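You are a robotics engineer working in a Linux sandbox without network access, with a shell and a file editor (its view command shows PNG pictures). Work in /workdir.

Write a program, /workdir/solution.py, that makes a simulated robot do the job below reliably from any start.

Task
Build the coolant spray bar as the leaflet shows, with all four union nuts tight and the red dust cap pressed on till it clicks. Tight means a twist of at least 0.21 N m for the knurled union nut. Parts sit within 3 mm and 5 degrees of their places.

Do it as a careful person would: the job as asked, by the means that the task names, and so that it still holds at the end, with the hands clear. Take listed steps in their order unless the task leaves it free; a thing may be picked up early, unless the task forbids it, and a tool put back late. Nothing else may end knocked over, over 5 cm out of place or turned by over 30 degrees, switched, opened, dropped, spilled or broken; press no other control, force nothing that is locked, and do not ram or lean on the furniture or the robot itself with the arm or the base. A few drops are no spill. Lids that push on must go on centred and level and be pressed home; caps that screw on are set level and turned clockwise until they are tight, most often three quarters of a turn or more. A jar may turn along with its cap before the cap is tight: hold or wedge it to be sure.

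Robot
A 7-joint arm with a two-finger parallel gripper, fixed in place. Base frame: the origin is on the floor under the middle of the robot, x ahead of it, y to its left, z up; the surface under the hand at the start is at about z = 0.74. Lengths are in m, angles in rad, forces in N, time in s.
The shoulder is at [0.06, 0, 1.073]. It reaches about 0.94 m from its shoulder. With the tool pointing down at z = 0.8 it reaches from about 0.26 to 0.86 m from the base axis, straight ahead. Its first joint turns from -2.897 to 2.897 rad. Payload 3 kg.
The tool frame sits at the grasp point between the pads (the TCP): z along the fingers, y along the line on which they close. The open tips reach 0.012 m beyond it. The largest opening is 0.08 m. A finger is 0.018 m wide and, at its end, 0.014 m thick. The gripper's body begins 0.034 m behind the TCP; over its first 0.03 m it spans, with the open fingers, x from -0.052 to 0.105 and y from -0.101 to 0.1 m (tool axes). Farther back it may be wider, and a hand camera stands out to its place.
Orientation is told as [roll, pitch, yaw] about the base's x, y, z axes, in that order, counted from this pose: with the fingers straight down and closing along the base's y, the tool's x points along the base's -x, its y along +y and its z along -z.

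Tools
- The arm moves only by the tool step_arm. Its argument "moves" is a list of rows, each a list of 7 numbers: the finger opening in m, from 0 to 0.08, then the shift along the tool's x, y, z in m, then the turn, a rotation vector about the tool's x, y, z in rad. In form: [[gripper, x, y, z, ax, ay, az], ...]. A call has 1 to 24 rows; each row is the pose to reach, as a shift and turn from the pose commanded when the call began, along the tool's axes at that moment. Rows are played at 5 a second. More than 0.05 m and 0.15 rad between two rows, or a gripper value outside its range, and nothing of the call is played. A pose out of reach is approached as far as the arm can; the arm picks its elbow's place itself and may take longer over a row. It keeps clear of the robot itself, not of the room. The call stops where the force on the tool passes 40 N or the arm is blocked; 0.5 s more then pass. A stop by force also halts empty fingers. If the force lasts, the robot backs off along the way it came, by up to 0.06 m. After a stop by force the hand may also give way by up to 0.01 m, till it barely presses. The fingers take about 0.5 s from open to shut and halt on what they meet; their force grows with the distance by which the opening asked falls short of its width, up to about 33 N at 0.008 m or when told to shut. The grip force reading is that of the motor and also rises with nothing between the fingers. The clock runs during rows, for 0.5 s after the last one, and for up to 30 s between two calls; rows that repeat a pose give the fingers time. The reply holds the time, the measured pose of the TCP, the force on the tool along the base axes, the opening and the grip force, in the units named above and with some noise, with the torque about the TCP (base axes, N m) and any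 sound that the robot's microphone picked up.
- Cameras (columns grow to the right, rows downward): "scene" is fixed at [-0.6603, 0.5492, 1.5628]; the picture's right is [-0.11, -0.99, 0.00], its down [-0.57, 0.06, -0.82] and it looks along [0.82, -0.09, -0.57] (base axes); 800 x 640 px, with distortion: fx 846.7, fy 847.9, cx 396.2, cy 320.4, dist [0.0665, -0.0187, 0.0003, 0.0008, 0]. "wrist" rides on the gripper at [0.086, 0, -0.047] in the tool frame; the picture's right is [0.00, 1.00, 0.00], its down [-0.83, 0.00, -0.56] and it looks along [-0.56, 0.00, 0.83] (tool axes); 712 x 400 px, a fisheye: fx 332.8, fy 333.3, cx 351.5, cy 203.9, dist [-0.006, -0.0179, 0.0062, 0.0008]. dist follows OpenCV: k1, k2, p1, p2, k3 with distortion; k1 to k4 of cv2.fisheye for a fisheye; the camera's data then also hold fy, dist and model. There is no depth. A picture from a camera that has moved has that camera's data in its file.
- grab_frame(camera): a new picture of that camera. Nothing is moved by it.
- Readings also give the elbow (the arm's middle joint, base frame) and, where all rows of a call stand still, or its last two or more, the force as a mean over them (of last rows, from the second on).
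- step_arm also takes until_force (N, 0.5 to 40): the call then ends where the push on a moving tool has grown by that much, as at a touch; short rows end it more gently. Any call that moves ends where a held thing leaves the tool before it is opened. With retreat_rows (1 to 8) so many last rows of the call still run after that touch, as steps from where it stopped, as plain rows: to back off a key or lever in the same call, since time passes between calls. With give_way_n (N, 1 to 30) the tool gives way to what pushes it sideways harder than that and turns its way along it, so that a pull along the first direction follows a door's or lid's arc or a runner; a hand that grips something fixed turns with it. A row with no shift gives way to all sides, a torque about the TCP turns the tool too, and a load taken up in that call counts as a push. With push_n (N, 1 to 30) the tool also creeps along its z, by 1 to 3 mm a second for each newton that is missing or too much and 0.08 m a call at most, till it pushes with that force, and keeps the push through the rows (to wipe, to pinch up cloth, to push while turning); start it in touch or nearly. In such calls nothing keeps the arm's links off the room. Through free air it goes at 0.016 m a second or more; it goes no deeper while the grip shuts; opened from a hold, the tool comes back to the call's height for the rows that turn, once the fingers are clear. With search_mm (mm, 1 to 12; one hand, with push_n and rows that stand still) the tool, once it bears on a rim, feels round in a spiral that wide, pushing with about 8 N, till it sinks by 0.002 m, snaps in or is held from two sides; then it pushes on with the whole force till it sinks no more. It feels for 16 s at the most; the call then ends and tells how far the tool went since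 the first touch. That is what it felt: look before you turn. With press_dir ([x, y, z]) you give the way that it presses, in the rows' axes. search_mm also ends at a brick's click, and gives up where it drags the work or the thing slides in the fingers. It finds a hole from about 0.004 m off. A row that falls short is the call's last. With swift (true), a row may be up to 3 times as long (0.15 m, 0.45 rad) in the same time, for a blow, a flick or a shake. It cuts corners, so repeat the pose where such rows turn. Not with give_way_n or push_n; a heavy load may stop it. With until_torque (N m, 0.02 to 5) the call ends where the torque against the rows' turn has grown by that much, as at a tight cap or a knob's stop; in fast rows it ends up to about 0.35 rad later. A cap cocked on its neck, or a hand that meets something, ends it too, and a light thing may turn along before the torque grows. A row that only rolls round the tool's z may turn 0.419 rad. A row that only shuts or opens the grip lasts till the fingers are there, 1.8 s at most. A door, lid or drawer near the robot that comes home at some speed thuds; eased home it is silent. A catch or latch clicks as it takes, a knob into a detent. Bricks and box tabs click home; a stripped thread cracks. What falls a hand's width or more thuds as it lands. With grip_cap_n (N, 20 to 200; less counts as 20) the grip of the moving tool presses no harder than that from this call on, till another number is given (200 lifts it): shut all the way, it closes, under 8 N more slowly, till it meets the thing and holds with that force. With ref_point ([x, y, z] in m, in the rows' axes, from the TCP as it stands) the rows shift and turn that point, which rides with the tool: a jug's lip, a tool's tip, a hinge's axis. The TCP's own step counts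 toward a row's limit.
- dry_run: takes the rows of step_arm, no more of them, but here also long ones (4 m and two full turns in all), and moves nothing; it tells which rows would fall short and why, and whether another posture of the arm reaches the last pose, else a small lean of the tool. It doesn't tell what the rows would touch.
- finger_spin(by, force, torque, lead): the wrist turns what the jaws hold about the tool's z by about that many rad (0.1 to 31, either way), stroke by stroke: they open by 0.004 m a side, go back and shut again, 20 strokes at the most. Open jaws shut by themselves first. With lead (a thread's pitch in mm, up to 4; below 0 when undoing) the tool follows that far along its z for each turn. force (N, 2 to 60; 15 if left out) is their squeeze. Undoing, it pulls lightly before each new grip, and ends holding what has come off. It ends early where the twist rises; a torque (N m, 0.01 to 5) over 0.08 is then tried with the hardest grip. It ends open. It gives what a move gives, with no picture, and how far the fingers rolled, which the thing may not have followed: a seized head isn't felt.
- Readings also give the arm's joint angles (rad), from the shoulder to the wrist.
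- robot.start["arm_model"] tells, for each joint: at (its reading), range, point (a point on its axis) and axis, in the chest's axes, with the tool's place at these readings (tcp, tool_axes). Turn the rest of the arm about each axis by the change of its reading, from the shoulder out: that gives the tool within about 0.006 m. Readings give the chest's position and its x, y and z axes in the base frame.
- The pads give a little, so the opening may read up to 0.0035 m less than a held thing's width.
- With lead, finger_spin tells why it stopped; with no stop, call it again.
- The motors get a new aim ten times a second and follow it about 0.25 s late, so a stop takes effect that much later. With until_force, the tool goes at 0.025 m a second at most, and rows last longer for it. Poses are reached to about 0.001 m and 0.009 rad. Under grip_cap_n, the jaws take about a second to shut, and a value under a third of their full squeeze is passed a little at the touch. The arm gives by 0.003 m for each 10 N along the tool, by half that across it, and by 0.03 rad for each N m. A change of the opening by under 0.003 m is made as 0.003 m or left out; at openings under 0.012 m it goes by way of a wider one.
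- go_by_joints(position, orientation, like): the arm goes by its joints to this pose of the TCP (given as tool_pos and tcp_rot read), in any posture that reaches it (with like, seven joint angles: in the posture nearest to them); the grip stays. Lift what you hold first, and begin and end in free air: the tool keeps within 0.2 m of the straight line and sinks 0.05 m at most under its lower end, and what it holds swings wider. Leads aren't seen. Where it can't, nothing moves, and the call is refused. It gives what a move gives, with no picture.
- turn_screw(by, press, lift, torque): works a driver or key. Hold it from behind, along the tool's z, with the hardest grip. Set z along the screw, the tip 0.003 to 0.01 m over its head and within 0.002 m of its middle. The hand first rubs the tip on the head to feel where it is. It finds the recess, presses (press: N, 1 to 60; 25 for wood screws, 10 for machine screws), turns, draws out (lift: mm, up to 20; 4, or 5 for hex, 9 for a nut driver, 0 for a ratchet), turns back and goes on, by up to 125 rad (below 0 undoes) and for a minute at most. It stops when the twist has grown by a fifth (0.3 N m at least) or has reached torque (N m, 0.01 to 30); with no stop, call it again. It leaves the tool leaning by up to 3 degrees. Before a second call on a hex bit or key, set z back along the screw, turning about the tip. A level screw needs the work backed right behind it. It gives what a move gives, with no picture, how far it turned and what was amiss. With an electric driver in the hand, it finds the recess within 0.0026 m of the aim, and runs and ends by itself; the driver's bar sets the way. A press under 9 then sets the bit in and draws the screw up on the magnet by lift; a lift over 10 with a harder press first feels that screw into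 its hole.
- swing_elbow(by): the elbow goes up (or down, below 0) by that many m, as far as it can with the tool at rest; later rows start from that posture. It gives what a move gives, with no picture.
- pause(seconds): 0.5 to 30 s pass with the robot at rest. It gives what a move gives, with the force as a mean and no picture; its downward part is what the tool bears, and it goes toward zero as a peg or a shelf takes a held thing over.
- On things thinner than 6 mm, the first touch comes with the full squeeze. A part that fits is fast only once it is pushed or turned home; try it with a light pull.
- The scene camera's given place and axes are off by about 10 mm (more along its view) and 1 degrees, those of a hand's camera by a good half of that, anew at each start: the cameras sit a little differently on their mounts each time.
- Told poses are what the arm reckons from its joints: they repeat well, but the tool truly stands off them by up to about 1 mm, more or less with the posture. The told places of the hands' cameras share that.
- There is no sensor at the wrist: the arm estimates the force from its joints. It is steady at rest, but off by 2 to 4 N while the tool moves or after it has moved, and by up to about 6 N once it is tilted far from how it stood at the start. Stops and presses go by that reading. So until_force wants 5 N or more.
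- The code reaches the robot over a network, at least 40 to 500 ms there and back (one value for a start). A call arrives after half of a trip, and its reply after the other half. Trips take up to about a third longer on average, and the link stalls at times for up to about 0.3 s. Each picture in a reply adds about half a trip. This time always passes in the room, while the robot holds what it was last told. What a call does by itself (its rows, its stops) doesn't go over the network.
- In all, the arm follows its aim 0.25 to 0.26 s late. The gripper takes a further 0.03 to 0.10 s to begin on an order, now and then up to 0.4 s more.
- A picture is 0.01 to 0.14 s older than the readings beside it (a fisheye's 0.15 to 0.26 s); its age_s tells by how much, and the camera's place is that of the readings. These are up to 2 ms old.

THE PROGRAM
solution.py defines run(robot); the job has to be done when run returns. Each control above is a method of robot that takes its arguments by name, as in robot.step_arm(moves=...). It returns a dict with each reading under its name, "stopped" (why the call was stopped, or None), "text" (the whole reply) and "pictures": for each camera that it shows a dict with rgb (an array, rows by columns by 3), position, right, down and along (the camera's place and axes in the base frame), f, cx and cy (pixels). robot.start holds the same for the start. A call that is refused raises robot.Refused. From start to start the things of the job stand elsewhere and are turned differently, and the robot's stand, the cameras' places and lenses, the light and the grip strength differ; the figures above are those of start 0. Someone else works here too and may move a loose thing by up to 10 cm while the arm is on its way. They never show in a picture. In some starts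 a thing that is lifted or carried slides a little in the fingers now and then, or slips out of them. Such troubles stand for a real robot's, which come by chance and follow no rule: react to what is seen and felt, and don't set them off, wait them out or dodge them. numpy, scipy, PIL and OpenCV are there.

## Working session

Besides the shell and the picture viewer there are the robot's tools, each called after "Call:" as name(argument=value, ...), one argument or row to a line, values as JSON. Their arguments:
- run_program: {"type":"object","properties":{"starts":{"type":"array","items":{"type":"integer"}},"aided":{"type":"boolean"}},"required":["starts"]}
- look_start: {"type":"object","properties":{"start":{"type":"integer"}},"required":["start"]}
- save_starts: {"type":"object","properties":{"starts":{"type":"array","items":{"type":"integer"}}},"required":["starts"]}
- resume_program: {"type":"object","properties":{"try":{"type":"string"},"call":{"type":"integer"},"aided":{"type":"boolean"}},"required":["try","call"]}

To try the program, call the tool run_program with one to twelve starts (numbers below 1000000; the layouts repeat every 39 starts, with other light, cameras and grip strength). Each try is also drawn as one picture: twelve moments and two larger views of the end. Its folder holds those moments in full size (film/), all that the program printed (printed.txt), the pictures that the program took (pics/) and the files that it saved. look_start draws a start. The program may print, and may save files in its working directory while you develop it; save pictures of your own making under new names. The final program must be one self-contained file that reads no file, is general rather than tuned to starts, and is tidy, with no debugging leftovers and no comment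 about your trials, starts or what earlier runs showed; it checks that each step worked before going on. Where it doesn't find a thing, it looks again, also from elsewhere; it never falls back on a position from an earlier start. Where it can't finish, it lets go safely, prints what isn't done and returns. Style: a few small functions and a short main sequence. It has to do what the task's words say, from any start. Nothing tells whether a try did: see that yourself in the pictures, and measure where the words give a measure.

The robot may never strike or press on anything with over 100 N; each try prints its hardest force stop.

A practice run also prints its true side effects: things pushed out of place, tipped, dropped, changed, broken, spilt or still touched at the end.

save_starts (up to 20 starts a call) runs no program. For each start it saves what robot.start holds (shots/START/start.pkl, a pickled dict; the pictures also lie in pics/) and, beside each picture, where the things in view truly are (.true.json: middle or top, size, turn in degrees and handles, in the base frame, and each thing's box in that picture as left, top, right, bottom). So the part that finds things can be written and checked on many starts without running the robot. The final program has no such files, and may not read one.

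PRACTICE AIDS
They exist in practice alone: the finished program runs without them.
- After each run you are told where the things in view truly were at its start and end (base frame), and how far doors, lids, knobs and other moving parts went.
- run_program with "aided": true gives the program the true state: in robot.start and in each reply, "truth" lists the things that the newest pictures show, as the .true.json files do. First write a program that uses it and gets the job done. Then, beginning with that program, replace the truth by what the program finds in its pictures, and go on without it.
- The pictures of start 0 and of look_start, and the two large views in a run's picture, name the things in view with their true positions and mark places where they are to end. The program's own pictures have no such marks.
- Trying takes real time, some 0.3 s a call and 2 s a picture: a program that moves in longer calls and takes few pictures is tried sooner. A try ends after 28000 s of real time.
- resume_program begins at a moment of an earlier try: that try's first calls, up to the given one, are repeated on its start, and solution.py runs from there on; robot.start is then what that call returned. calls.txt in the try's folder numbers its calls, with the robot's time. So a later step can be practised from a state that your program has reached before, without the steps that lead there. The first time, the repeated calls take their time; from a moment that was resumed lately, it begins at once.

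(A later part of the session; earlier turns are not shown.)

```bash
cd /workdir; wc -l src/*; ls runs | tail -20
```

```text
   86 src/a_head.py
   93 src/b_shape.py
  154 src/c_view.py
  101 src/d_big.py
  119 src/e_part.py
  158 src/f_arm.py
  192 src/g_plan.py
  161 src/h_survey.py
  192 src/i_grasp.py
  290 src/j_steps.py
  104 src/k_main.py
 1650 total
042_start16
042_start25
042_start3
042_start4
042_start5
042_start8
043_start14
044_start14
045_start0
045_start11
045_start13
045_start14
045_start16
045_start17
045_start18
045_start20
045_start26
045_start3
045_start33
045_start36
```

```bash
cd /workdir; cat src/a_head.py src/f_arm.py src/g_plan.py
```

```text
"""Builds the coolant spray bar with a 7-joint arm and its wrist camera.

Lengths are in metres, except in the part drawings, which are in millimetres.
A pose is a pair (position, rotation matrix) in the robot's base frame.
"""
from collections import Counter
from contextlib import suppress
from copy import copy
from dataclasses import dataclass

import cv2
import numpy as np
from scipy.spatial.transform import Rotation

MM = 1e-3
UP = np.array([0.0, 0.0, 1.0])
BENCH = 0.74
BOARD_SIZE = np.array([0.26, 0.2, 0.018])
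BLOCK_SIZE = np.array([0.216, 0.04, 0.038])
PLATE_SIZE = np.array([0.244, 0.072, 0.008])
LEAFLET_SIZE = np.array([0.42, 0.134, 0.265])
PORTS = np.array([[x, 0, 0.052] for x in (-0.088, -0.024, 0.032, 0.088)])
STACKS = [["valve", "tail", "nut", "cap"]] + [["strainer", "jet", "nut"]] * 3
SHOULDER = np.array([0.06, 0.0, 1.073])
CAMERA = (np.array([0.086, 0.0, -0.047]), np.array([[0, -0.8268, -0.5625], [1, 0, 0], [0, -0.5625, 0.8268]]))
FINGERS_DOWN = np.diag([-1.0, 1.0, -1.0])
FINGERTIP = 0.012
WIDE_OPEN = 0.08
NUT_TORQUE = 0.21
ALL_ROUND = np.radians(np.arange(0, 360, 15))
# Boxes (lowest and highest corner, mm) in the tool frame; a finger's y counts from its pad.
FINGER = [((-9, 0, -6), (9, 14, 12)), ((-10, 8, -34), (10, 28, -8))]
HAND = [((-34, -101, -74), (34, 101, -35)), ((-44, -50, -70), (-34, 50, -43)), ((34, -40, -95), (103, 40, -45)),
        ((-92, -45, -150), (45, 45, -106))]


class Trouble(Exception):
    """A step did not work out."""


class BarMoved(Trouble):
    """The bar has to be found anew."""


def turn(vector):
    return Rotation.from_rotvec(vector).as_matrix()


def about(axis, angle):
    return turn(np.multiply.outer(angle, np.eye(3)[axis]))


def angle_between(a, b):
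    return Rotation.from_matrix(a @ np.swapaxes(b, -1, -2)).magnitude()


def unit(v):
    return v / (np.linalg.norm(v, axis=-1, keepdims=True) + 1e-12)


def grid(*axes):
    return np.stack(np.meshgrid(*axes, indexing="ij"), -1).reshape(-1, len(axes))


def flat_pose(x, y, yaw):
    return np.array([x, y, BENCH]), about(2, yaw)


def place_of(pose):
    return np.r_[pose[0][:2], np.arctan2(pose[1][1, 0], pose[1][0, 0])]


def to_world(pose, points):
    return pose[0] + points @ pose[1].T


def to_local(pose, points):
    return (points - pose[0]) @ pose[1]


def compose(outer, inner):
    return to_world(outer, inner[0]), outer[1] @ inner[1]


def relative(outer, pose):
    return to_local(outer, pose[0]), outer[1].T @ pose[1]

# ---------------------------------------------------------------- the arm

def bearing_of(points):
    return np.arctan2(points[..., 1], points[..., 0] - SHOULDER[0])


def reach_of(points):
    return np.hypot(points[..., 1], points[..., 0] - SHOULDER[0])


def polar(bearing, reach, height):
    return np.stack(np.broadcast_arrays(SHOULDER[0] + reach * np.cos(bearing), reach * np.sin(bearing), height), -1)


def attitude(angles):
    """The tool's rotation matrix for its roll, pitch and yaw."""
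    return Rotation.from_euler("xyz", angles).as_matrix() @ FINGERS_DOWN


def stance_of(position, rotation):
    """Position, roll, pitch and yaw, the yaw counted so that the wrist can turn through it."""
    stance = np.concatenate([position, Rotation.from_matrix(rotation @ FINGERS_DOWN).as_euler("xyz")], -1)
    lowest = bearing_of(position) - 0.75 * np.pi
    stance[..., 5] = lowest + (stance[..., 5] - lowest) % (2 * np.pi)
    return stance


def raised(stance, height):
    return stance + [0, 0, height, 0, 0, 0]


def rows_through(corners, stride=0.035):
    rows = [corners[0]]
    for a, b in zip(corners, corners[1:]):
        count = max(np.linalg.norm((b - a)[:3]) / stride, np.linalg.norm((b - a)[3:]) / 0.12)
        rows += list(np.linspace(a, b, int(np.ceil(count)) + 1)[1:]) + [b] * bool(count > 0.5)
    return np.array(rows)


class Kinematics:
    def __init__(self, start):
        model, chest = start["arm_model"], np.array(start["chest position"])
        self.zero, self.limits = np.array(model["at"]), np.array(model["range"]).T
        self.points, self.axes = np.array(model["point"]) + chest, unit(np.array(model["axis"]))
        self.tool = np.array(model["tcp"]) + chest, np.array(model["tool_axes"]).T

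    def forward(self, joints):
        rotation, shift, points, axes = np.tile(np.eye(3), (len(joints), 1, 1)), 0, [], []
        for point, axis, angles in zip(self.points, self.axes, (joints - self.zero).T):
            points.append(rotation @ point + shift)
            axes.append(rotation @ axis)
            rotation = rotation @ turn(axis * angles[:, None])
            shift = points[-1] - rotation @ point
        return rotation @ self.tool[0] + shift, rotation @ self.tool[1], np.stack(points, 1), np.stack(axes, 1)

    def solve(self, stances):
        """Elbow-up joint angles for the stances, and the room they leave to the limits (below 0: out of reach)."""
        rest = np.tile([0, 0.6, 0, 1.7, 0, 0.8, 0], (len(stances), 1))
        rest[:, 0] = bearing_of(stances)
        rest[:, 6] = np.clip(rest[:, 0] - stances[:, 5], *self.limits[:, 6])
        joints, wanted = rest.copy(), attitude(stances[:, 3:])
        for pull in [0.3] * 22 + [0] * 10:
            position, rotation, points, axes = self.forward(joints)
            twist = Rotation.from_matrix(wanted @ rotation.swapaxes(1, 2)).as_rotvec()
            error = np.c_[stances[:, :3] - position, 0.3 * twist][..., None]
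            slopes = np.concatenate([np.cross(axes, position[:, None] - points), 0.3 * axes], 2)
            drift = ((rest - joints) * pull * [1, 0.1, 1, 0.1, 0.15, 0.15, 0.05])[..., None]
            gain = slopes.swapaxes(1, 2) @ slopes + 3e-4 * np.eye(6)
            step = (drift + slopes @ np.linalg.solve(gain, error - slopes.swapaxes(1, 2) @ drift))[..., 0]
            joints = np.clip(joints + step / np.maximum(1, abs(step).max(1, keepdims=True) / 0.4), *self.limits)
        room = np.minimum(joints - self.limits[0], self.limits[1] - joints).min(1)
        return joints, np.where(np.linalg.norm(error, axis=(1, 2)) < MM, room, -1)


class Arm:
    """The robot's controls, with its latest readings."""

    def __init__(self, robot):
        self.robot, self.kinematics = robot, Kinematics(robot.start)
        self.opening, self.mount, self.held = WIDE_OPEN, np.zeros(6), None
        self.clicked, self.snags = False, []
        self.read(robot.start)

    def read(self, reply):
        self.reply, self.width, self.joints = reply, reply["grip_width"], np.array(reply["joint angles"])
        self.pose = np.array(reply["tool_pos"]), attitude(reply["tcp_rot"])
        self.stance = stance_of(*self.pose)
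        self.stance[5] += 2 * np.pi * round((self.joints[0] - self.joints[6] - self.stance[5]) / (2 * np.pi))
        self.clicked |= any(sound in str(reply.get("heard")) for sound in ("click", "snap"))
        return reply["stopped"]

    def play(self, shifts, twists=0.0, **guards):
        """Plays shifts and turns given along the base axes; tells why the arm stopped, if it did."""
        shifts, twists = np.broadcast_arrays(np.array(shifts, float), twists)
        rows = np.c_[np.full(len(shifts), self.opening), shifts @ self.pose[1], twists @ self.pose[1]]
        return self.read(self.robot.step_arm(moves=rows.tolist(), **guards))

    def follow(self, corners, stride=0.035):
        """Goes through the stances in straight lines; tells whether the arm got to the last."""
        stances = np.vstack([rows_through([self.stance, *corners], stride)[1:], corners[-1]])
        for rows in np.array_split(stances, -(-len(stances) // 24)):
            twists = Rotation.from_matrix(attitude(rows[:, 3:]) @ self.pose[1].T).as_rotvec()
            if self.play(rows[:, :3] - self.pose[0], twists):
                raise Trouble(f"the arm was stopped: {self.reply['stopped']}")
            if np.linalg.norm((rows[-1] - self.stance) * [1, 1, 1, 0.5, 0.5, 0.5]) > 0.014:
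                return False
        return True

    def settle(self, stance, tolerance):
        """Goes to a stance close by, again and again till the hand lands on it."""
        for _ in range(6):
            if np.linalg.norm((stance - self.stance) * [1, 1, 0, 0.03, 0.03, 0]) > tolerance:
                self.follow([stance])

    def misgivings(self, stances):
        """For each stance, how often one much like it has led to a snag."""
        return sum(np.linalg.norm((stances - snag) * [1, 1, 0.2, 0.1, 0.1, 0.1], axis=1) < 0.02 for snag in self.snags)

    @property
    def flipped(self):
        return abs(self.joints[4]) > 2.2

    def unflip(self):
        """Brings the wrist back to its usual posture, high over the near side of the bench."""
        for _ in range(4):
            self.shift(UP * max(0.96 - self.stance[2], 0.001))
        bearing = bearing_of(self.stance)
        stance = np.r_[polar(bearing, 0.48, 1.1), 0, 0, bearing]
        like = self.kinematics.solve(stance[None])[0][0].tolist()
        self.read(self.robot.go_by_joints(position=stance[:3].tolist(), orientation=stance[3:].tolist(), like=like))

    def lift_elbow(self):
        if abs(self.joints[2]) > 0.45:
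            self.read(self.robot.swing_elbow(by=0.3))

    def shift(self, vector, step=0.02, **guards):
        count = int(np.clip(np.ceil(np.linalg.norm(vector) / step), 1, 24))
        return self.play(np.linspace(0, vector, count + 1)[1:], **guards)

    def lower(self, height, force, step=0.002):
        """Lowers the TCP to the height, or till it has twice met the force; tells how much is left to go."""
        stops = 0
        while stops < 2 and self.stance[2] - height > (0.0015 if stops else 0.0003):
            depth = min(self.stance[2] - height, 24 * step)
            if self.shift(-depth * UP, step, until_force=force):
                stops += 1
            elif depth < 24 * step:
                break
        return self.stance[2] - height

    def grip(self, opening, **options):
        self.opening = opening
        self.play(np.zeros((2, 3)), **options)

    def look(self):
        self.read(self.robot.pause(seconds=0.5))
        return View(self.robot.grab_frame(camera="wrist")["pictures"]["wrist"], self.pose, self.width, self.mount)

# ---------------------------------------------------------------- keeping clear

def box_skin(low, high, spacing):
    counts = np.ceil(np.subtract(high, low) / spacing).astype(int) + 1
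    points = grid(*map(np.linspace, low, high, counts))
    return points[((points == low) | (points == high)).any(1)] * MM


LOOSE_TOP = BENCH + 0.068
FINGER_SKIN = np.vstack([box_skin(*FINGER[0], 5), box_skin(*FINGER[1], 10)])
HAND_SKIN = np.vstack([box_skin(*box, spacing) for box, spacing in zip(HAND, (11, 11, 12, 25))])


def distance_to(points, pose, size):
    """Signed distances to a box (three sizes) or a cylinder (two sizes) that stands at the pose."""
    x, y, z = np.moveaxis(to_local([np.float32(a) for a in pose], points), -1, 0)
    sides = [np.hypot(x, y)] if len(size) == 2 else [x, y]
    beyond = [abs(a) - float(extent) / 2 for a, extent in zip([*sides, z - float(size[-1]) / 2], size)]
    return np.sqrt(sum(np.maximum(a, 0) ** 2 for a in beyond)) + np.minimum(np.max(beyond, 0), 0)


def near_any(spot, others, distance):
    return any(np.linalg.norm(spot - other) < distance for other in others)


def box_pieces(pose, size, count=4):
    """A box as clouds of corner points, cut small because the lens bends long edges."""
    corners = grid([0, 1], [0, 1], [0, count])
    return [to_world(pose, ((corners + cell) / count - [0.5, 0.5, 0]) * size)
            for cell in grid(range(count), range(count), [0])]


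class Bench:
    """What is known to stand on the bench."""

    def __init__(self):
        self.top, self.clutter = None, np.ones(MAP_SHAPE, np.float32)
        self.bar, self.leaflet, self.boards = None, None, []
        self.loose, self.stacks = [], [[] for _ in PORTS]
        self.home, self.done = None, set()

    def move_bar(self, pose):
        for part in self.fitted:
            part.pose = compose(pose, relative(self.bar, part.pose))
        self.bar = pose

    @property
    def fitted(self):
        return [part for stack in self.stacks for part in stack]

    @property
    def strays(self):
        """The loose parts that lie up on the bar."""
        return [part for part in self.loose if part.floor > BENCH + BLOCK_SIZE[2] - 0.004]

    def perched(self, port):
        """The loose parts that lie on top of the port."""
        top = to_world(self.bar, PORTS[port])
        return [part for part in self.loose if part.middle[2] > top[2] and near_any(part.middle[:2], [top[:2]], 0.02)]

    def ground(self, places):
        """For each place, the height of the surface on which a loose part would rest."""
        heights = np.full(places.shape[:-1], BENCH)
        for pose, size in self.solids(self.loose)[1:]:
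            top = pose[0][2] + size[-1]
            heights = np.maximum(heights, top * (distance_to(np.insert(places, 2, top - MM, -1), pose, size) < 0))
        return heights

    def floors(self, spot):
        return np.unique(self.ground(spot + grid([-0.004, 0.004], [-0.004, 0.004])))

    def leaflet_clouds(self):
        """The leaflet and the shade under it."""
        along, up = np.meshgrid(np.linspace(-0.51, 0.51, 9), np.linspace(-0.01, 1.01, 6))
        sheet = to_world(self.leaflet, np.dstack([along, up, up]) * LEAFLET_SIZE)
        shade = to_world(self.leaflet, np.dstack([along, 1.2 * up, 0 * up]) * LEAFLET_SIZE)
        return [side[i:i + 2, k:k + 2].reshape(-1, 3) for side in (sheet, shade) for i, k in np.ndindex(5, 8)]

    def port_clouds(self):
        return [part.cloud for part in self.fitted] + [to_world(self.bar, port + SHAPES["port"].rims[0]) for port in PORTS]

    def solids(self, skip=()):
        """All things as boxes and cylinders (pose, size), the leaflet first."""
        lean = about(0, -np.arctan2(*LEAFLET_SIZE[1:]))
        slab = compose(self.leaflet, (lean @ [0, 0.05, -0.05], lean))
        solids = [(slab, [LEAFLET_SIZE[0] + 0.01, 0.11, np.hypot(*LEAFLET_SIZE[1:]) + 0.06])]
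        solids += [(board, BOARD_SIZE) for board in self.boards]
        if "bar" not in skip:
            solids += [(self.bar, PLATE_SIZE), (self.bar, BLOCK_SIZE)]
            solids += [(compose(self.bar, (port * [1, 1, 0], np.eye(3))), [0.022, port[2]]) for port in PORTS]
        return solids + [(part.pose, part.size) for part in self.loose + self.fitted if part not in skip]

    def gaps(self, points, skip=(), within=0.03):
        """The distance from each point to the nearest thing, up to a limit."""
        points = np.float32(points)
        heights = points[..., 2] - BENCH
        gaps = np.minimum(np.minimum(heights, within), np.maximum(map_at(self.clutter, points[..., :2]), heights - 0.04))
        for pose, size in self.solids(skip):
            middle = np.float32(to_world(pose, UP * size[-1] / 2))
            near = np.square(points - middle).sum(-1) < (np.linalg.norm(size) / 2 + within) ** 2
            gaps[near] = np.minimum(gaps[near], distance_to(points[near], pose, size))
        return gaps


def hand_points(stances, opening, load):
    fingers = [(FINGER_SKIN + [0, opening / 2, 0]) * [1, side, 1] for side in (-1, 1)]
    return stances[:, None, :3] + np.vstack([HAND_SKIN, *fingers, *load]) @ attitude(stances[:, 3:]).swapaxes(1, 2)


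def room_for(arm, bench, stances, opening, skip=(), load=(), cramped=False):
    """For each stance, how far the hand and its load stay from things, and the joints from their limits."""
    joints, joint_room = arm.kinematics.solve(stances)
    gap, fine = np.full(len(stances), -1.0), (joint_room > 0.15) | cramped
    if fine.any():
        hand = bench.gaps(hand_points(stances[fine], opening, load), skip)
        hand[:, :len(HAND_SKIN)] -= 0.002
        links = arm.kinematics.forward(joints[fine])[2]
        forearm = bench.gaps(np.linspace(links[:, 3], links[:, 5], 6, axis=1), within=0.12) - 0.085
        gap[fine] = np.minimum(hand.min(1), forearm.min(1))
    return gap, joint_room


def headroom(stances, opening, load=()):
    """How far the hand and its load are above all that may lie loose."""
    return hand_points(stances, opening, load)[..., 2].min(1) - LOOSE_TOP


def route_to(arm, bench, goal):
    """The corners of a low, clear route that goes up, across and down; a load is kept away from the bench's edge."""
    turning, opening = np.linspace(arm.stance, goal, 12), max(arm.opening, arm.width)
    load = [arm.held.cloud[::3]] if arm.held else []
    lowest = max((turning[:, 2] - headroom(turning, opening, load)).max(), min(arm.stance[2], goal[2]))
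    ends = np.array([arm.stance, arm.stance, goal, goal])
    outward = np.maximum(0.18 - map_at(bench.top, ends[None, :, :2])[0], 0)
    detours = grid([0, 0.012, 0.025, 0.04, 0.06, 0.09, 0.13, 0.2], [-0.08] * bool(load) + [0, 0.05, 0.1, 0.18])
    for margin in (0.017, 0.006):
        for rise, inward in sorted(detours, key=lambda detour: 3 * detour[0] + detour[1]):
            corners, reach = ends.copy(), np.maximum(reach_of(ends) + np.minimum(-inward, outward), 0.35)
            corners[:, 2] = np.maximum(ends[:, 2], lowest + rise)
            corners[1:3, :3] = polar(bearing_of(ends), reach, corners[:, 2])[1:3]
            rows = rows_through(corners, 0.014)
            gap, joint_room = room_for(arm, bench, rows, opening, load=load, cramped=True)
            under_way = np.linalg.norm((rows - arm.stance) * [1, 1, 1, 0.2, 0.2, 0.2], axis=1) > 0.04
            if gap.min() > margin and (joint_room[under_way] > 0.15).all():
                return [*corners, goal]
    return None


def travel(arm, bench, goal):
    """Goes to the goal stance, slowly when it carries a part."""
    for attempt in range(3):
        if arm.flipped:
            arm.unflip()
        corners = route_to(arm, bench, goal)
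        if corners and arm.follow(corners, 0.016 if arm.held else 0.035) and (attempt or not arm.flipped):
            arm.lift_elbow()
            return
    arm.snags.append(goal)
    raise Trouble("there is no clear way")


def vantage(arm, bench, point, distance, seen_from, pitches):
    """A stance that aims the camera at the point, from a side that the earlier views do not cover."""
    angles = grid([0], pitches, np.linspace(-np.pi, np.pi, 18, endpoint=False))
    rotations = attitude(angles)
    sights = rotations @ CAMERA[1][:, 2]
    near = [part for part in bench.loose if part.holds(point[:2])]
    open_sight = bench.gaps(point - sights[:, None] * np.linspace(0.008, 0.06, 9)[:, None], near).min(1)
    for distance in distance * np.array([1, 1.15, 1.3, 1.7, 2.2]):
        stances = stance_of(point - distance * sights - rotations @ CAMERA[0], rotations)
        gap, joint_room = room_for(arm, bench, stances, arm.opening)
        likeness = np.max([sights @ unit(point - view.pose[0]) for view in seen_from] or [0 * gap], 0)
        effort = abs(stances[:, 3:] - arm.stance[3:]).sum(1) + 3 * abs(angles[:, 1])
        cost = 4 * np.maximum(likeness, 0.5) + 0.1 * effort - 250 * np.minimum(open_sight, 0.01)
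        cost += 3 * arm.misgivings(stances)
        fine = (gap > 0.013) & (joint_room > 0.3) & (headroom(stances, arm.opening) > 0)
        if fine.any():
            return stances[fine][cost[fine].argmin()]
    raise Trouble("there is no place to look from")


def look_at(arm, bench, point, distance, seen_from=(), pitches=(-0.3, 0, 0.3)):
    travel(arm, bench, vantage(arm, bench, point, distance, seen_from, pitches))
    return arm.look()


def look_round(arm, bench, point, distance, count=2):
    views = []
    for _ in range(count):
        views.append(look_at(arm, bench, point, distance, views))
    return views
```

```bash
cd /workdir; cat src/h_survey.py src/i_grasp.py
```

```text
# ---------------------------------------------------------------- looking round

PATCH = 0.045


def pan(arm, bearings, reach=0.46, height=1.1):
    """Pictures from high above the near side of the bench."""
    views = []
    for bearing in sorted(bearings, reverse=bool(bearing_of(arm.stance) > np.mean(bearings))):
        if arm.flipped:
            arm.unflip()
        lifted = raised(arm.stance, max(min(height, 0.92) - arm.stance[2], 0))
        inward = np.r_[polar(bearing_of(lifted), min(reach_of(lifted), 0.7), height), lifted[3:]]
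        arm.follow([lifted, inward, np.r_[polar(bearing, reach, height), 0, 0, bearing]])
        arm.lift_elbow()
        views.append(arm.look())
    return views


def find_bar(arm, bench):
    """Pans wider and wider till the bar is in sight."""
    views, ahead = [], bearing_of(arm.stance)
    for sweep in ([-25, 0, 25], [-50, 50], [-75, 75]):
        views += pan(arm, ahead + np.radians(sweep))
        bar, mount, fit = calibrate(views, sum(map(both_ways, bar_guesses(views)), []), arm.mount)
        if fit > 0.33:
            bench.move_bar(bar)
            arm.mount = mount
            return
    raise Trouble("the bar is not in sight")


def study_bar(arm, bench, far_views):
    """Looks at the bar from all sides, which also tells how the camera sits on the hand."""
    views = []
    for distance, pitch in zip([0.32, 0.26, 0.2] + [0.16] * 5, [0.15, -0.15, 0, -0.45, 0.45, 0, -0.45, 0.45]):
        views.append(look_at(arm, bench, bench.bar[0] + UP * 0.04, distance, views[-3:], [pitch]))
        bar, arm.mount, fit = calibrate(views + far_views[1:-1], [place_of(bench.bar)], arm.mount)
        bench.move_bar(bar)
    bar, arm.mount, fit = calibrate(views + far_views, both_ways(place_of(bench.bar)), arm.mount)
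    bench.move_bar(bar)
    if fit < 0.42:
        raise Trouble("the bar is not where it seemed to be")


def find_furniture(bench, views):
    (leaflet, leaflet_fit), boards = find_leaflet(views), find_boards(views)
    if min(leaflet_fit, boards[-1][1]) < 0.3:
        raise Trouble("the leaflet or a board is not in sight")
    bench.leaflet, bench.boards = flat_pose(*leaflet), [flat_pose(*place) for place, _ in boards]
    bench.top = find_bench_top(views)


def standing_out(view, bench):
    """The view narrowed to the free bench top and to any stray on the bar, and its pixels that may show a part."""
    view = view.without(bench.leaflet_clouds() + bench.port_clouds())
    bar = view.covered(box_pieces(bench.bar, PLATE_SIZE) + box_pieces(bench.bar, BLOCK_SIZE))
    stray = bar & view.clear & (view.colour["brass"] | view.colour["deep blue"])
    stray = cv2.morphologyEx(np.uint8(stray), cv2.MORPH_OPEN, np.ones((4, 4)))
    ground = view.on_plane(np.dstack(np.indices(view.light.shape)[::-1]), BENCH)[..., :2]
    view.clear &= (map_at(bench.top, ground) > 0.006) & ~bar | (cv2.dilate(stray, np.ones((15, 15))) > 0)
    boards = view.covered([piece for board in bench.boards for piece in box_pieces(board, BOARD_SIZE)])
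    usual = np.where(boards, view.light, np.median(view.light[boards]) if boards.any() else 0)
    bright = view.light > 1.2 * cv2.medianBlur(np.uint8(np.clip(usual, 20, 255)), 91) + 6
    coloured = view.colour["blue"] | view.colour["brass"] | view.colour["red"]
    return view, np.where(bar, stray > 0, coloured | ~view.colour["green"] & (~boards | bright))


def find_blobs(views, masks, bench):
    """A map of what stands out a little above the ground."""
    share = top_view(views, masks, bench.ground(MAP_PLACES) - BENCH + 0.008)
    rims = cv2.findContours(np.uint8((share > 0.55) & (bench.top > 0)), cv2.RETR_EXTERNAL, cv2.CHAIN_APPROX_NONE)[0]
    return cv2.drawContours(np.zeros(MAP_SHAPE, np.uint8), rims, -1, 1, -1)


def find_spots(views, masks, bench):
    """Places within reach where something small seems to lie, the plainest first."""
    bulk = cv2.GaussianBlur(np.float32(find_blobs(views, masks, bench) * (bench.clutter > 0.006)), (0, 0), 1.3)
    peaks = (bulk > 0.25) & (bulk == cv2.dilate(bulk, np.ones((5, 5)))) & (reach_of(MAP_PLACES) < 0.93)
    return list(MAP_PLACES[peaks][np.argsort(-bulk[peaks])])


def find_clutter(views, masks, bench):
    """A map of the distance to anything too large to be a part."""
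    disc = cv2.getStructuringElement(cv2.MORPH_ELLIPSE, (11, 11))
    large = cv2.morphologyEx(find_blobs(views, masks, bench), cv2.MORPH_OPEN, disc)
    return CELL * np.minimum(cv2.distanceTransform(1 - large, cv2.DIST_L2, 5), 100)


def name_spot(views, bench, spot):
    """The part that lies at the spot, if there is one."""
    floors = bench.floors(spot)
    patch = [np.r_[spot, 0] + grid([-0.012, 0.012], [-0.012, 0.012], [min(floors), max(floors) + 0.015])]
    shares = colour_shares(views, patch).max(0)
    groups = [KINDS[colour] for colour, share in zip(KINDS, shares) if share > 0.03]
    parts = [identify(views, kinds, spot, floors) for kinds in groups]
    if max([part.fit for part in parts] or [1]) < 0.45:
        leaning = [identify(views, kinds, spot, floors, True) for kinds in groups]
        parts += [part for part in leaning if part.fit > max(0.4, *(1.25 * other.fit for other in parts))]
    return max((part for part in parts if part.fit > GOOD_FIT), key=lambda part: part.evidence, default=None)


def recognise(views, bench, centre):
    """The parts that close views show round the centre."""
    views, masks = zip(*(standing_out(view, bench) for view in views))
    found, tried = [], []
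    while len(tried) < 12:
        rest = [view.without([part.cloud for part in found]) for view in views]
        spots = [spot for spot in find_spots(rest, masks, bench) + [centre]
                 if np.linalg.norm(spot - centre) < PATCH + 0.015 and not near_any(spot, tried, 0.007)]
        if not spots:
            break
        tried.append(spots[0])
        if not any(part.holds(spots[0]) for part in found):
            part = name_spot(rest, bench, spots[0])
            found += [part] if part and not any(other.holds(part.middle[:2]) for other in found) else []
    return found


def inspect(arm, bench, centre):
    """Looks closely at a patch of the bench from two sides and notes the parts in it anew."""
    views = look_round(arm, bench, np.r_[centre, max(bench.floors(centre)) + 0.01], 0.15)
    found = [part for part in recognise(views, bench, centre) if near_any(part.middle[:2], [centre], PATCH + 0.01)]
    bench.loose = found + [part for part in bench.loose if np.linalg.norm(part.middle[:2] - centre) > PATCH
                           and not any(other.holds(part.middle[:2]) for other in found)]


def search_bench(arm, bench, aside=0.0):
    """Looks over the whole bench and then closely at all that is not accounted for."""
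    bearings = bearing_of(bench.bar[0]) + np.radians([-40, -20, 0, 20, 40]) + aside
    views = pan(arm, bearings, 0.42, 1.05) + pan(arm, bearings, 0.66, 1.05)
    views += look_round(arm, bench, bench.bar[0] + 0.04 * UP, 0.22, 4 * any(bench.stacks))
    views, masks = zip(*(standing_out(view, bench) for view in views))
    bench.clutter = find_clutter(views, masks, bench)
    spots, seen = find_spots(views, masks, bench), []
    bench.loose = [part for part in bench.loose if near_any(part.middle[:2], spots, 0.02)]
    spots = find_spots([view.without([part.cloud for part in bench.loose]) for view in views], masks, bench)
    for spot in sorted(spots, key=lambda spot: abs(bearing_of(spot) - bearing_of(arm.stance))):
        if not near_any(spot, seen, PATCH - 0.01) and not any(part.holds(spot) for part in bench.loose):
            inspect(arm, bench, spot)
            seen.append(spot)


def is_missing(bench, kind):
    return sum(part.kind == kind for part in bench.loose + bench.fitted) < sum(kind in stack for stack in STACKS)


def take_stock(arm, bench, kinds):
    """Searches till all parts of these kinds are accounted for, three times at most."""
    for aside in (0, 0.15, -0.15):
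        if any(is_missing(bench, kind) for kind in kinds):
            search_bench(arm, bench, aside)


def survey(arm, bench):
    find_bar(arm, bench)
    views = pan(arm, bearing_of(bench.bar[0]) + np.radians([-40, -20, 0, 20, 40]))
    find_furniture(bench, views)
    study_bar(arm, bench, views)
    find_furniture(bench, views)

# ---------------------------------------------------------------- choosing grasps

# The stretch of each part that the pads may hold, and the opening that this reads.
WAIST = {"valve": (0.013, 0.022), "strainer": (0.013, 0.022), "tail": (0.014, 0.034), "jet": (0.0065, 0.0205),
         "nut": (0.004, 0.018), "cap": (0.002, 0.018)}
WIDTH = {"valve": 0.017, "strainer": 0.017, "tail": 0.011, "jet": 0.011, "nut": 0.029, "cap": 0.016}
# Heights of a part's foot above the top of its port: where it meets what it goes into, and where it comes to rest.
ENTRY = {"valve": 0.0, "strainer": 0.0, "tail": 0.009, "jet": 0.009, "nut": 0.03, "cap": 0.048}
SEAT = {"valve": -0.013, "strainer": -0.013, "tail": 0.005, "jet": 0.005, "nut": -0.0025, "cap": 0.034}
THREAD = 0.0055
# How far above a part's foot the fingertips have to stay as it goes in.
FREE_END = {"valve": 0.014, "strainer": 0.014, "tail": 0.012, "jet": 0.0072, "nut": 0.009, "cap": 0.004}
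PAD = grid([-9, 9], [0], [-6, 12]) * MM
SPARE = 0.001
PLAY = 0.008


@dataclass
class Move:
    """The stances in which a part is taken and let go: on a floor, or without one at its port."""
    part: Part
    width: float
    pick: np.ndarray
    place: np.ndarray
    floor: float = None


def held_pose(hold):
    """A hold is the place of a part's foot in the tool frame, and the tool's pitch against the part."""
    return hold[:3], FINGERS_DOWN @ about(1, -hold[3])


def hold_of(pose):
    return np.r_[pose[0], np.arctan2(pose[1][0, 2], -pose[1][2, 2])]


def stances_for(foot, yaws, tilt, hold):
    """The stances, one for each heading, in which the held part has its foot there and that tilt."""
    rotations = attitude(grid([0], [tilt + hold[3]], yaws))
    return stance_of(foot - rotations @ hold[:3], rotations)


def seated(bench, kind, port, lower=0.0):
    """The part as it is to sit at the port."""
    return Part(kind, (to_world(bench.bar, PORTS[port] + (SEAT[kind] - lower) * UP), np.eye(3)), STEM[kind])


def destination(bench, kind, port):
    """The seated part, with a floor under which the fingertips must not reach."""
    return Part(kind, seated(bench, kind, port).pose, FREE_END[kind] - SPARE)


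def headings(part):
    """The headings of the hand that close the fingers level and across the part, by the tilt that it has for them."""
    tilt, azimuth = np.arccos(np.clip(part.axis[2], -1, 1)), np.arctan2(part.axis[1], part.axis[0])
    if np.sin(tilt) < 0.1:
        return {tilt: ALL_ROUND}
    return {tilt: [azimuth], -tilt: [azimuth + np.pi]}


def pad_place(kind, lean, ends):
    """The hold that grips the longest stretch and keeps the pads off the floors, and that length."""
    rotation, (low, high) = about(1, lean) @ FINGERS_DOWN, WAIST[kind]
    places = grid(np.arange(-14, 14.1, 0.5), [0], np.arange(-12, 45, 0.5)) * MM
    x, _, z = ((np.outer(np.linspace(low, high, 15), UP) - places[:, None]) @ rotation).T
    depth = np.minimum(0.009 - abs(x), 0.009 - abs(z - 0.003))
    length = np.clip(depth / 0.0025, 0, 1).mean(0) * (high - low)
    merit, corners = length - 0.15 * np.hypot(x[7], z[7] - 0.003), places[:, None] + PAD @ rotation.T
    if kind in ("jet", "tail"):
        over_flange = corners[..., 2].min(1) - FLANGE[-1][1] * MM
        merit -= 1.3 * np.maximum(0.003 - over_flange, 0) + (over_flange < 0.0008)
    for part, tilt in ends:
        merit[part.pose[0][2] + (corners @ about(1, tilt)[2]).min(1) < part.floor + SPARE - 1e-5] = -1
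    best = merit.argmax()
    return np.r_[-places[best] @ rotation, lean], length[best] * (merit[best] > -0.5)


def strain(arm, bench, stances, width, skip=()):
    """How awkward each stance is for the hand round a part of that width; infinite where it cannot be taken."""
    gap, joint_room = room_for(arm, bench, stances, width + PLAY, skip)
    cost, fine = 0.05 * abs(stances[:, 5] - arm.stance[5]) + 4 * arm.misgivings(stances), gap > 0.0003
    if fine.any():
        gap = room_for(arm, bench, raised(stances[fine], 0.005), width + PLAY, skip)[0]
        joint_room = np.minimum(joint_room[fine], arm.kinematics.solve(raised(stances[fine], 0.07))[1] + 0.1)
        cost[fine] += np.clip(0.005 - gap, 0, 0.01) / MM + 15 * np.maximum(0.4 - joint_room, 0)
    return np.where(fine, cost, np.inf)


def edgeways(stances):
    """How much the gap between the fingers points at the bench's near edge, should a part jump out through it."""
    return 0.5 * np.cos(stances[:, 5] - bearing_of(stances)) ** 2


def plan_move(arm, bench, part, goal, limit, skip=()):
    """The easiest way, with a cost under the limit, to take the part to the goal in one grasp."""
    starts, ends, options, best = headings(part), headings(goal), [], None
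    for first, last, pitch in grid(list(starts), list(ends), np.radians(np.arange(-40, 57, 4))):
        final = (pitch - first + last + np.pi) % (2 * np.pi) - np.pi
        if -1.0 < final < 1.35:
            options.append((pitch ** 2 + (2 if final < 0 else 1.2) * final ** 2, first, last, pitch - first))
    for cost, first, last, lean in sorted(options):
        if cost >= limit:
            break
        hold, length = pad_place(part.kind, lean, [(part, first), (goal, last)])
        cost, stances = cost + (0.5 * max(0.007 - length, 0) / MM if length > 0.002 else np.inf), []
        for end, yaws, tilt in ((part, starts[first], first), (goal, ends[last], last)):
            if cost < limit:
                choice = stances_for(end.pose[0], yaws, tilt, hold)
                costs = strain(arm, bench, choice, WIDTH[part.kind], [part, *skip])
                costs += edgeways(choice) * (end is goal and part.kind in ("jet", "tail"))
                cost, stances = cost + costs.min(), stances + [choice[costs.argmin()]]
        if cost < limit:
            best, limit = Move(part, WIDTH[part.kind], *stances, None if goal.sunk else goal.floor), cost
    return best


def free_spots(bench, near, count=5):
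    """Places (floor, x, y) well within reach that have room for a part and the hand round it."""
    spots = MAP_PLACES[::4, ::4][bench.top[::4, ::4] > 0.05]
    spots, ring = spots[abs(reach_of(spots) - 0.56) < 0.12], 0.045 * about(2, ALL_ROUND)[..., 0]
    spots = spots[np.ptp(bench.ground(spots[:, None] + 0.75 * ring[:, :2]), 1) < MM]
    floors = bench.ground(spots)
    around = np.c_[spots, floors + 0.012][:, None] + np.vstack([ring / 2, ring, 2.2 * ring + 0.035 * UP])
    cost = np.linalg.norm(spots - near, axis=1) + 40 * (0.012 - bench.gaps(around, within=0.012)).max(1)
    cost += 2 * np.maximum(0.18 - map_at(bench.top, spots[None])[0], 0)
    for _ in range(count):
        best = cost.argmin()
        yield floors[best], *spots[best]
        cost += np.linalg.norm(spots - spots[best], axis=1) < 0.05


def plan_detour(arm, bench, part, port, limit):
    """A move that lays the part down in a place from which it can reach the port."""
    if not plan_move(arm, bench, part, part, limit):
        return None
    tilts = np.radians([0] if part.axis[2] > 0.5 else [LYING[part.kind], 100])
    goal = destination(bench, part.kind, port)
    for floor, x, y in free_spots(bench, part.middle[:2]):
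        for tilt, aside in grid(tilts, np.radians([75, -75, 40, -40, 105, -105, 0] if tilts[0] else [0])):
            azimuth = bearing_of(np.array([x, y])) + aside
            left, settled = (Part(part.kind, rest_pose(part.kind, floor, x, y, azimuth, t)) for t in (tilt, tilts[0]))
            move = plan_move(arm, bench, part, left, limit)
            if move and plan_move(arm, bench, settled, goal, 7, [part, *bench.stacks[port]]):
                return move


def rough_grasps(arm, bench, part):
    """Grasps (cost, width, stance) that close level on the part from any side, be it across, aslant or endwise."""
    middle = to_world(part.pose, UP * np.mean(WAIST[part.kind]))
    holds = grid(np.linspace(-6, 6, 5) * MM, [0], np.linspace(3, 9, 3) * MM, np.radians(np.arange(-27, 55, 9)))
    for yaw in ALL_ROUND + np.arctan2(part.axis[1], part.axis[0]):
        closing = about(2, yaw)[:, 1]
        extent, aslant = (part.cloud - middle) @ closing, np.arcsin(min(abs(closing @ part.axis), 1))
        centre = middle + closing * (extent.max() + extent.min()) / 2
        stances = np.vstack([stances_for(centre, [yaw], 0, hold) for hold in holds])
        costs = strain(arm, bench, stances, np.ptp(extent), [part]) + 2 * holds[:, 3] ** 2
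        costs += 150 * np.hypot(holds[:, 0], holds[:, 2] - 3 * MM) + aslant + 1.5 * np.sin(2 * aslant)
        yield costs.min(), np.ptp(extent), stances[costs.argmin()]


def plan_shift(arm, bench, part, limit):
    """A move that takes the part as it lies to a place where it is easier to get at."""
    cost, width, pick = min(rough_grasps(arm, bench, part), key=lambda grasp: grasp[0])
    tool = pick[:3], attitude(pick[3:])
    lowest = min(part.floor - part.sunk, to_world(tool, PAD)[:, 2].min() - SPARE)
    hold = np.r_[to_local(tool, np.r_[part.middle[:2], lowest]), pick[4]]
    for floor, x, y in free_spots(bench, part.middle[:2], 5 * (cost < limit)):
        stances = stances_for([x, y, floor], ALL_ROUND, 0, hold)
        costs = strain(arm, bench, stances, width, [part])
        if costs.min() < limit:
            return Move(part, width, pick, stances[costs.argmin()], floor)


def moves_for(arm, bench, parts, kind, port):
    """Moves that bring one of the parts nearer to the port or out of the way, the simplest first; None for no move."""
    goal, skip = destination(bench, kind, port), bench.stacks[port] * (kind != "nut")
    for limit in (7.5, 14):
        yield from (plan_move(arm, bench, part, goal, limit, skip) for part in parts if part.kind == kind)
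        yield from (plan_detour(arm, bench, part, port, limit) for part in parts if part.kind == kind)
        for part in (part for part in parts if limit > 10 or not plan_move(arm, bench, part, part, limit)):
            near = sorted(bench.loose, key=lambda other: np.linalg.norm(other.middle - part.middle))
            yield from (plan_shift(arm, bench, other, limit) for other in near
                        if np.linalg.norm(other.middle - part.middle) < 0.05)


def next_move(arm, bench, kind, port):
    """The next move towards seating a part of the kind; what lies on the bar goes first, while there is room."""
    parts = [part for part in bench.loose if part.kind == kind]
    parts.sort(key=lambda part: (part.fit < 0.4, -part.axis[2]))
    groups = [bench.perched(port)] if bench.perched(port) else [bench.strays, parts]
    return next((move for group in groups for move in moves_for(arm, bench, group, kind, port) if move), None)
```

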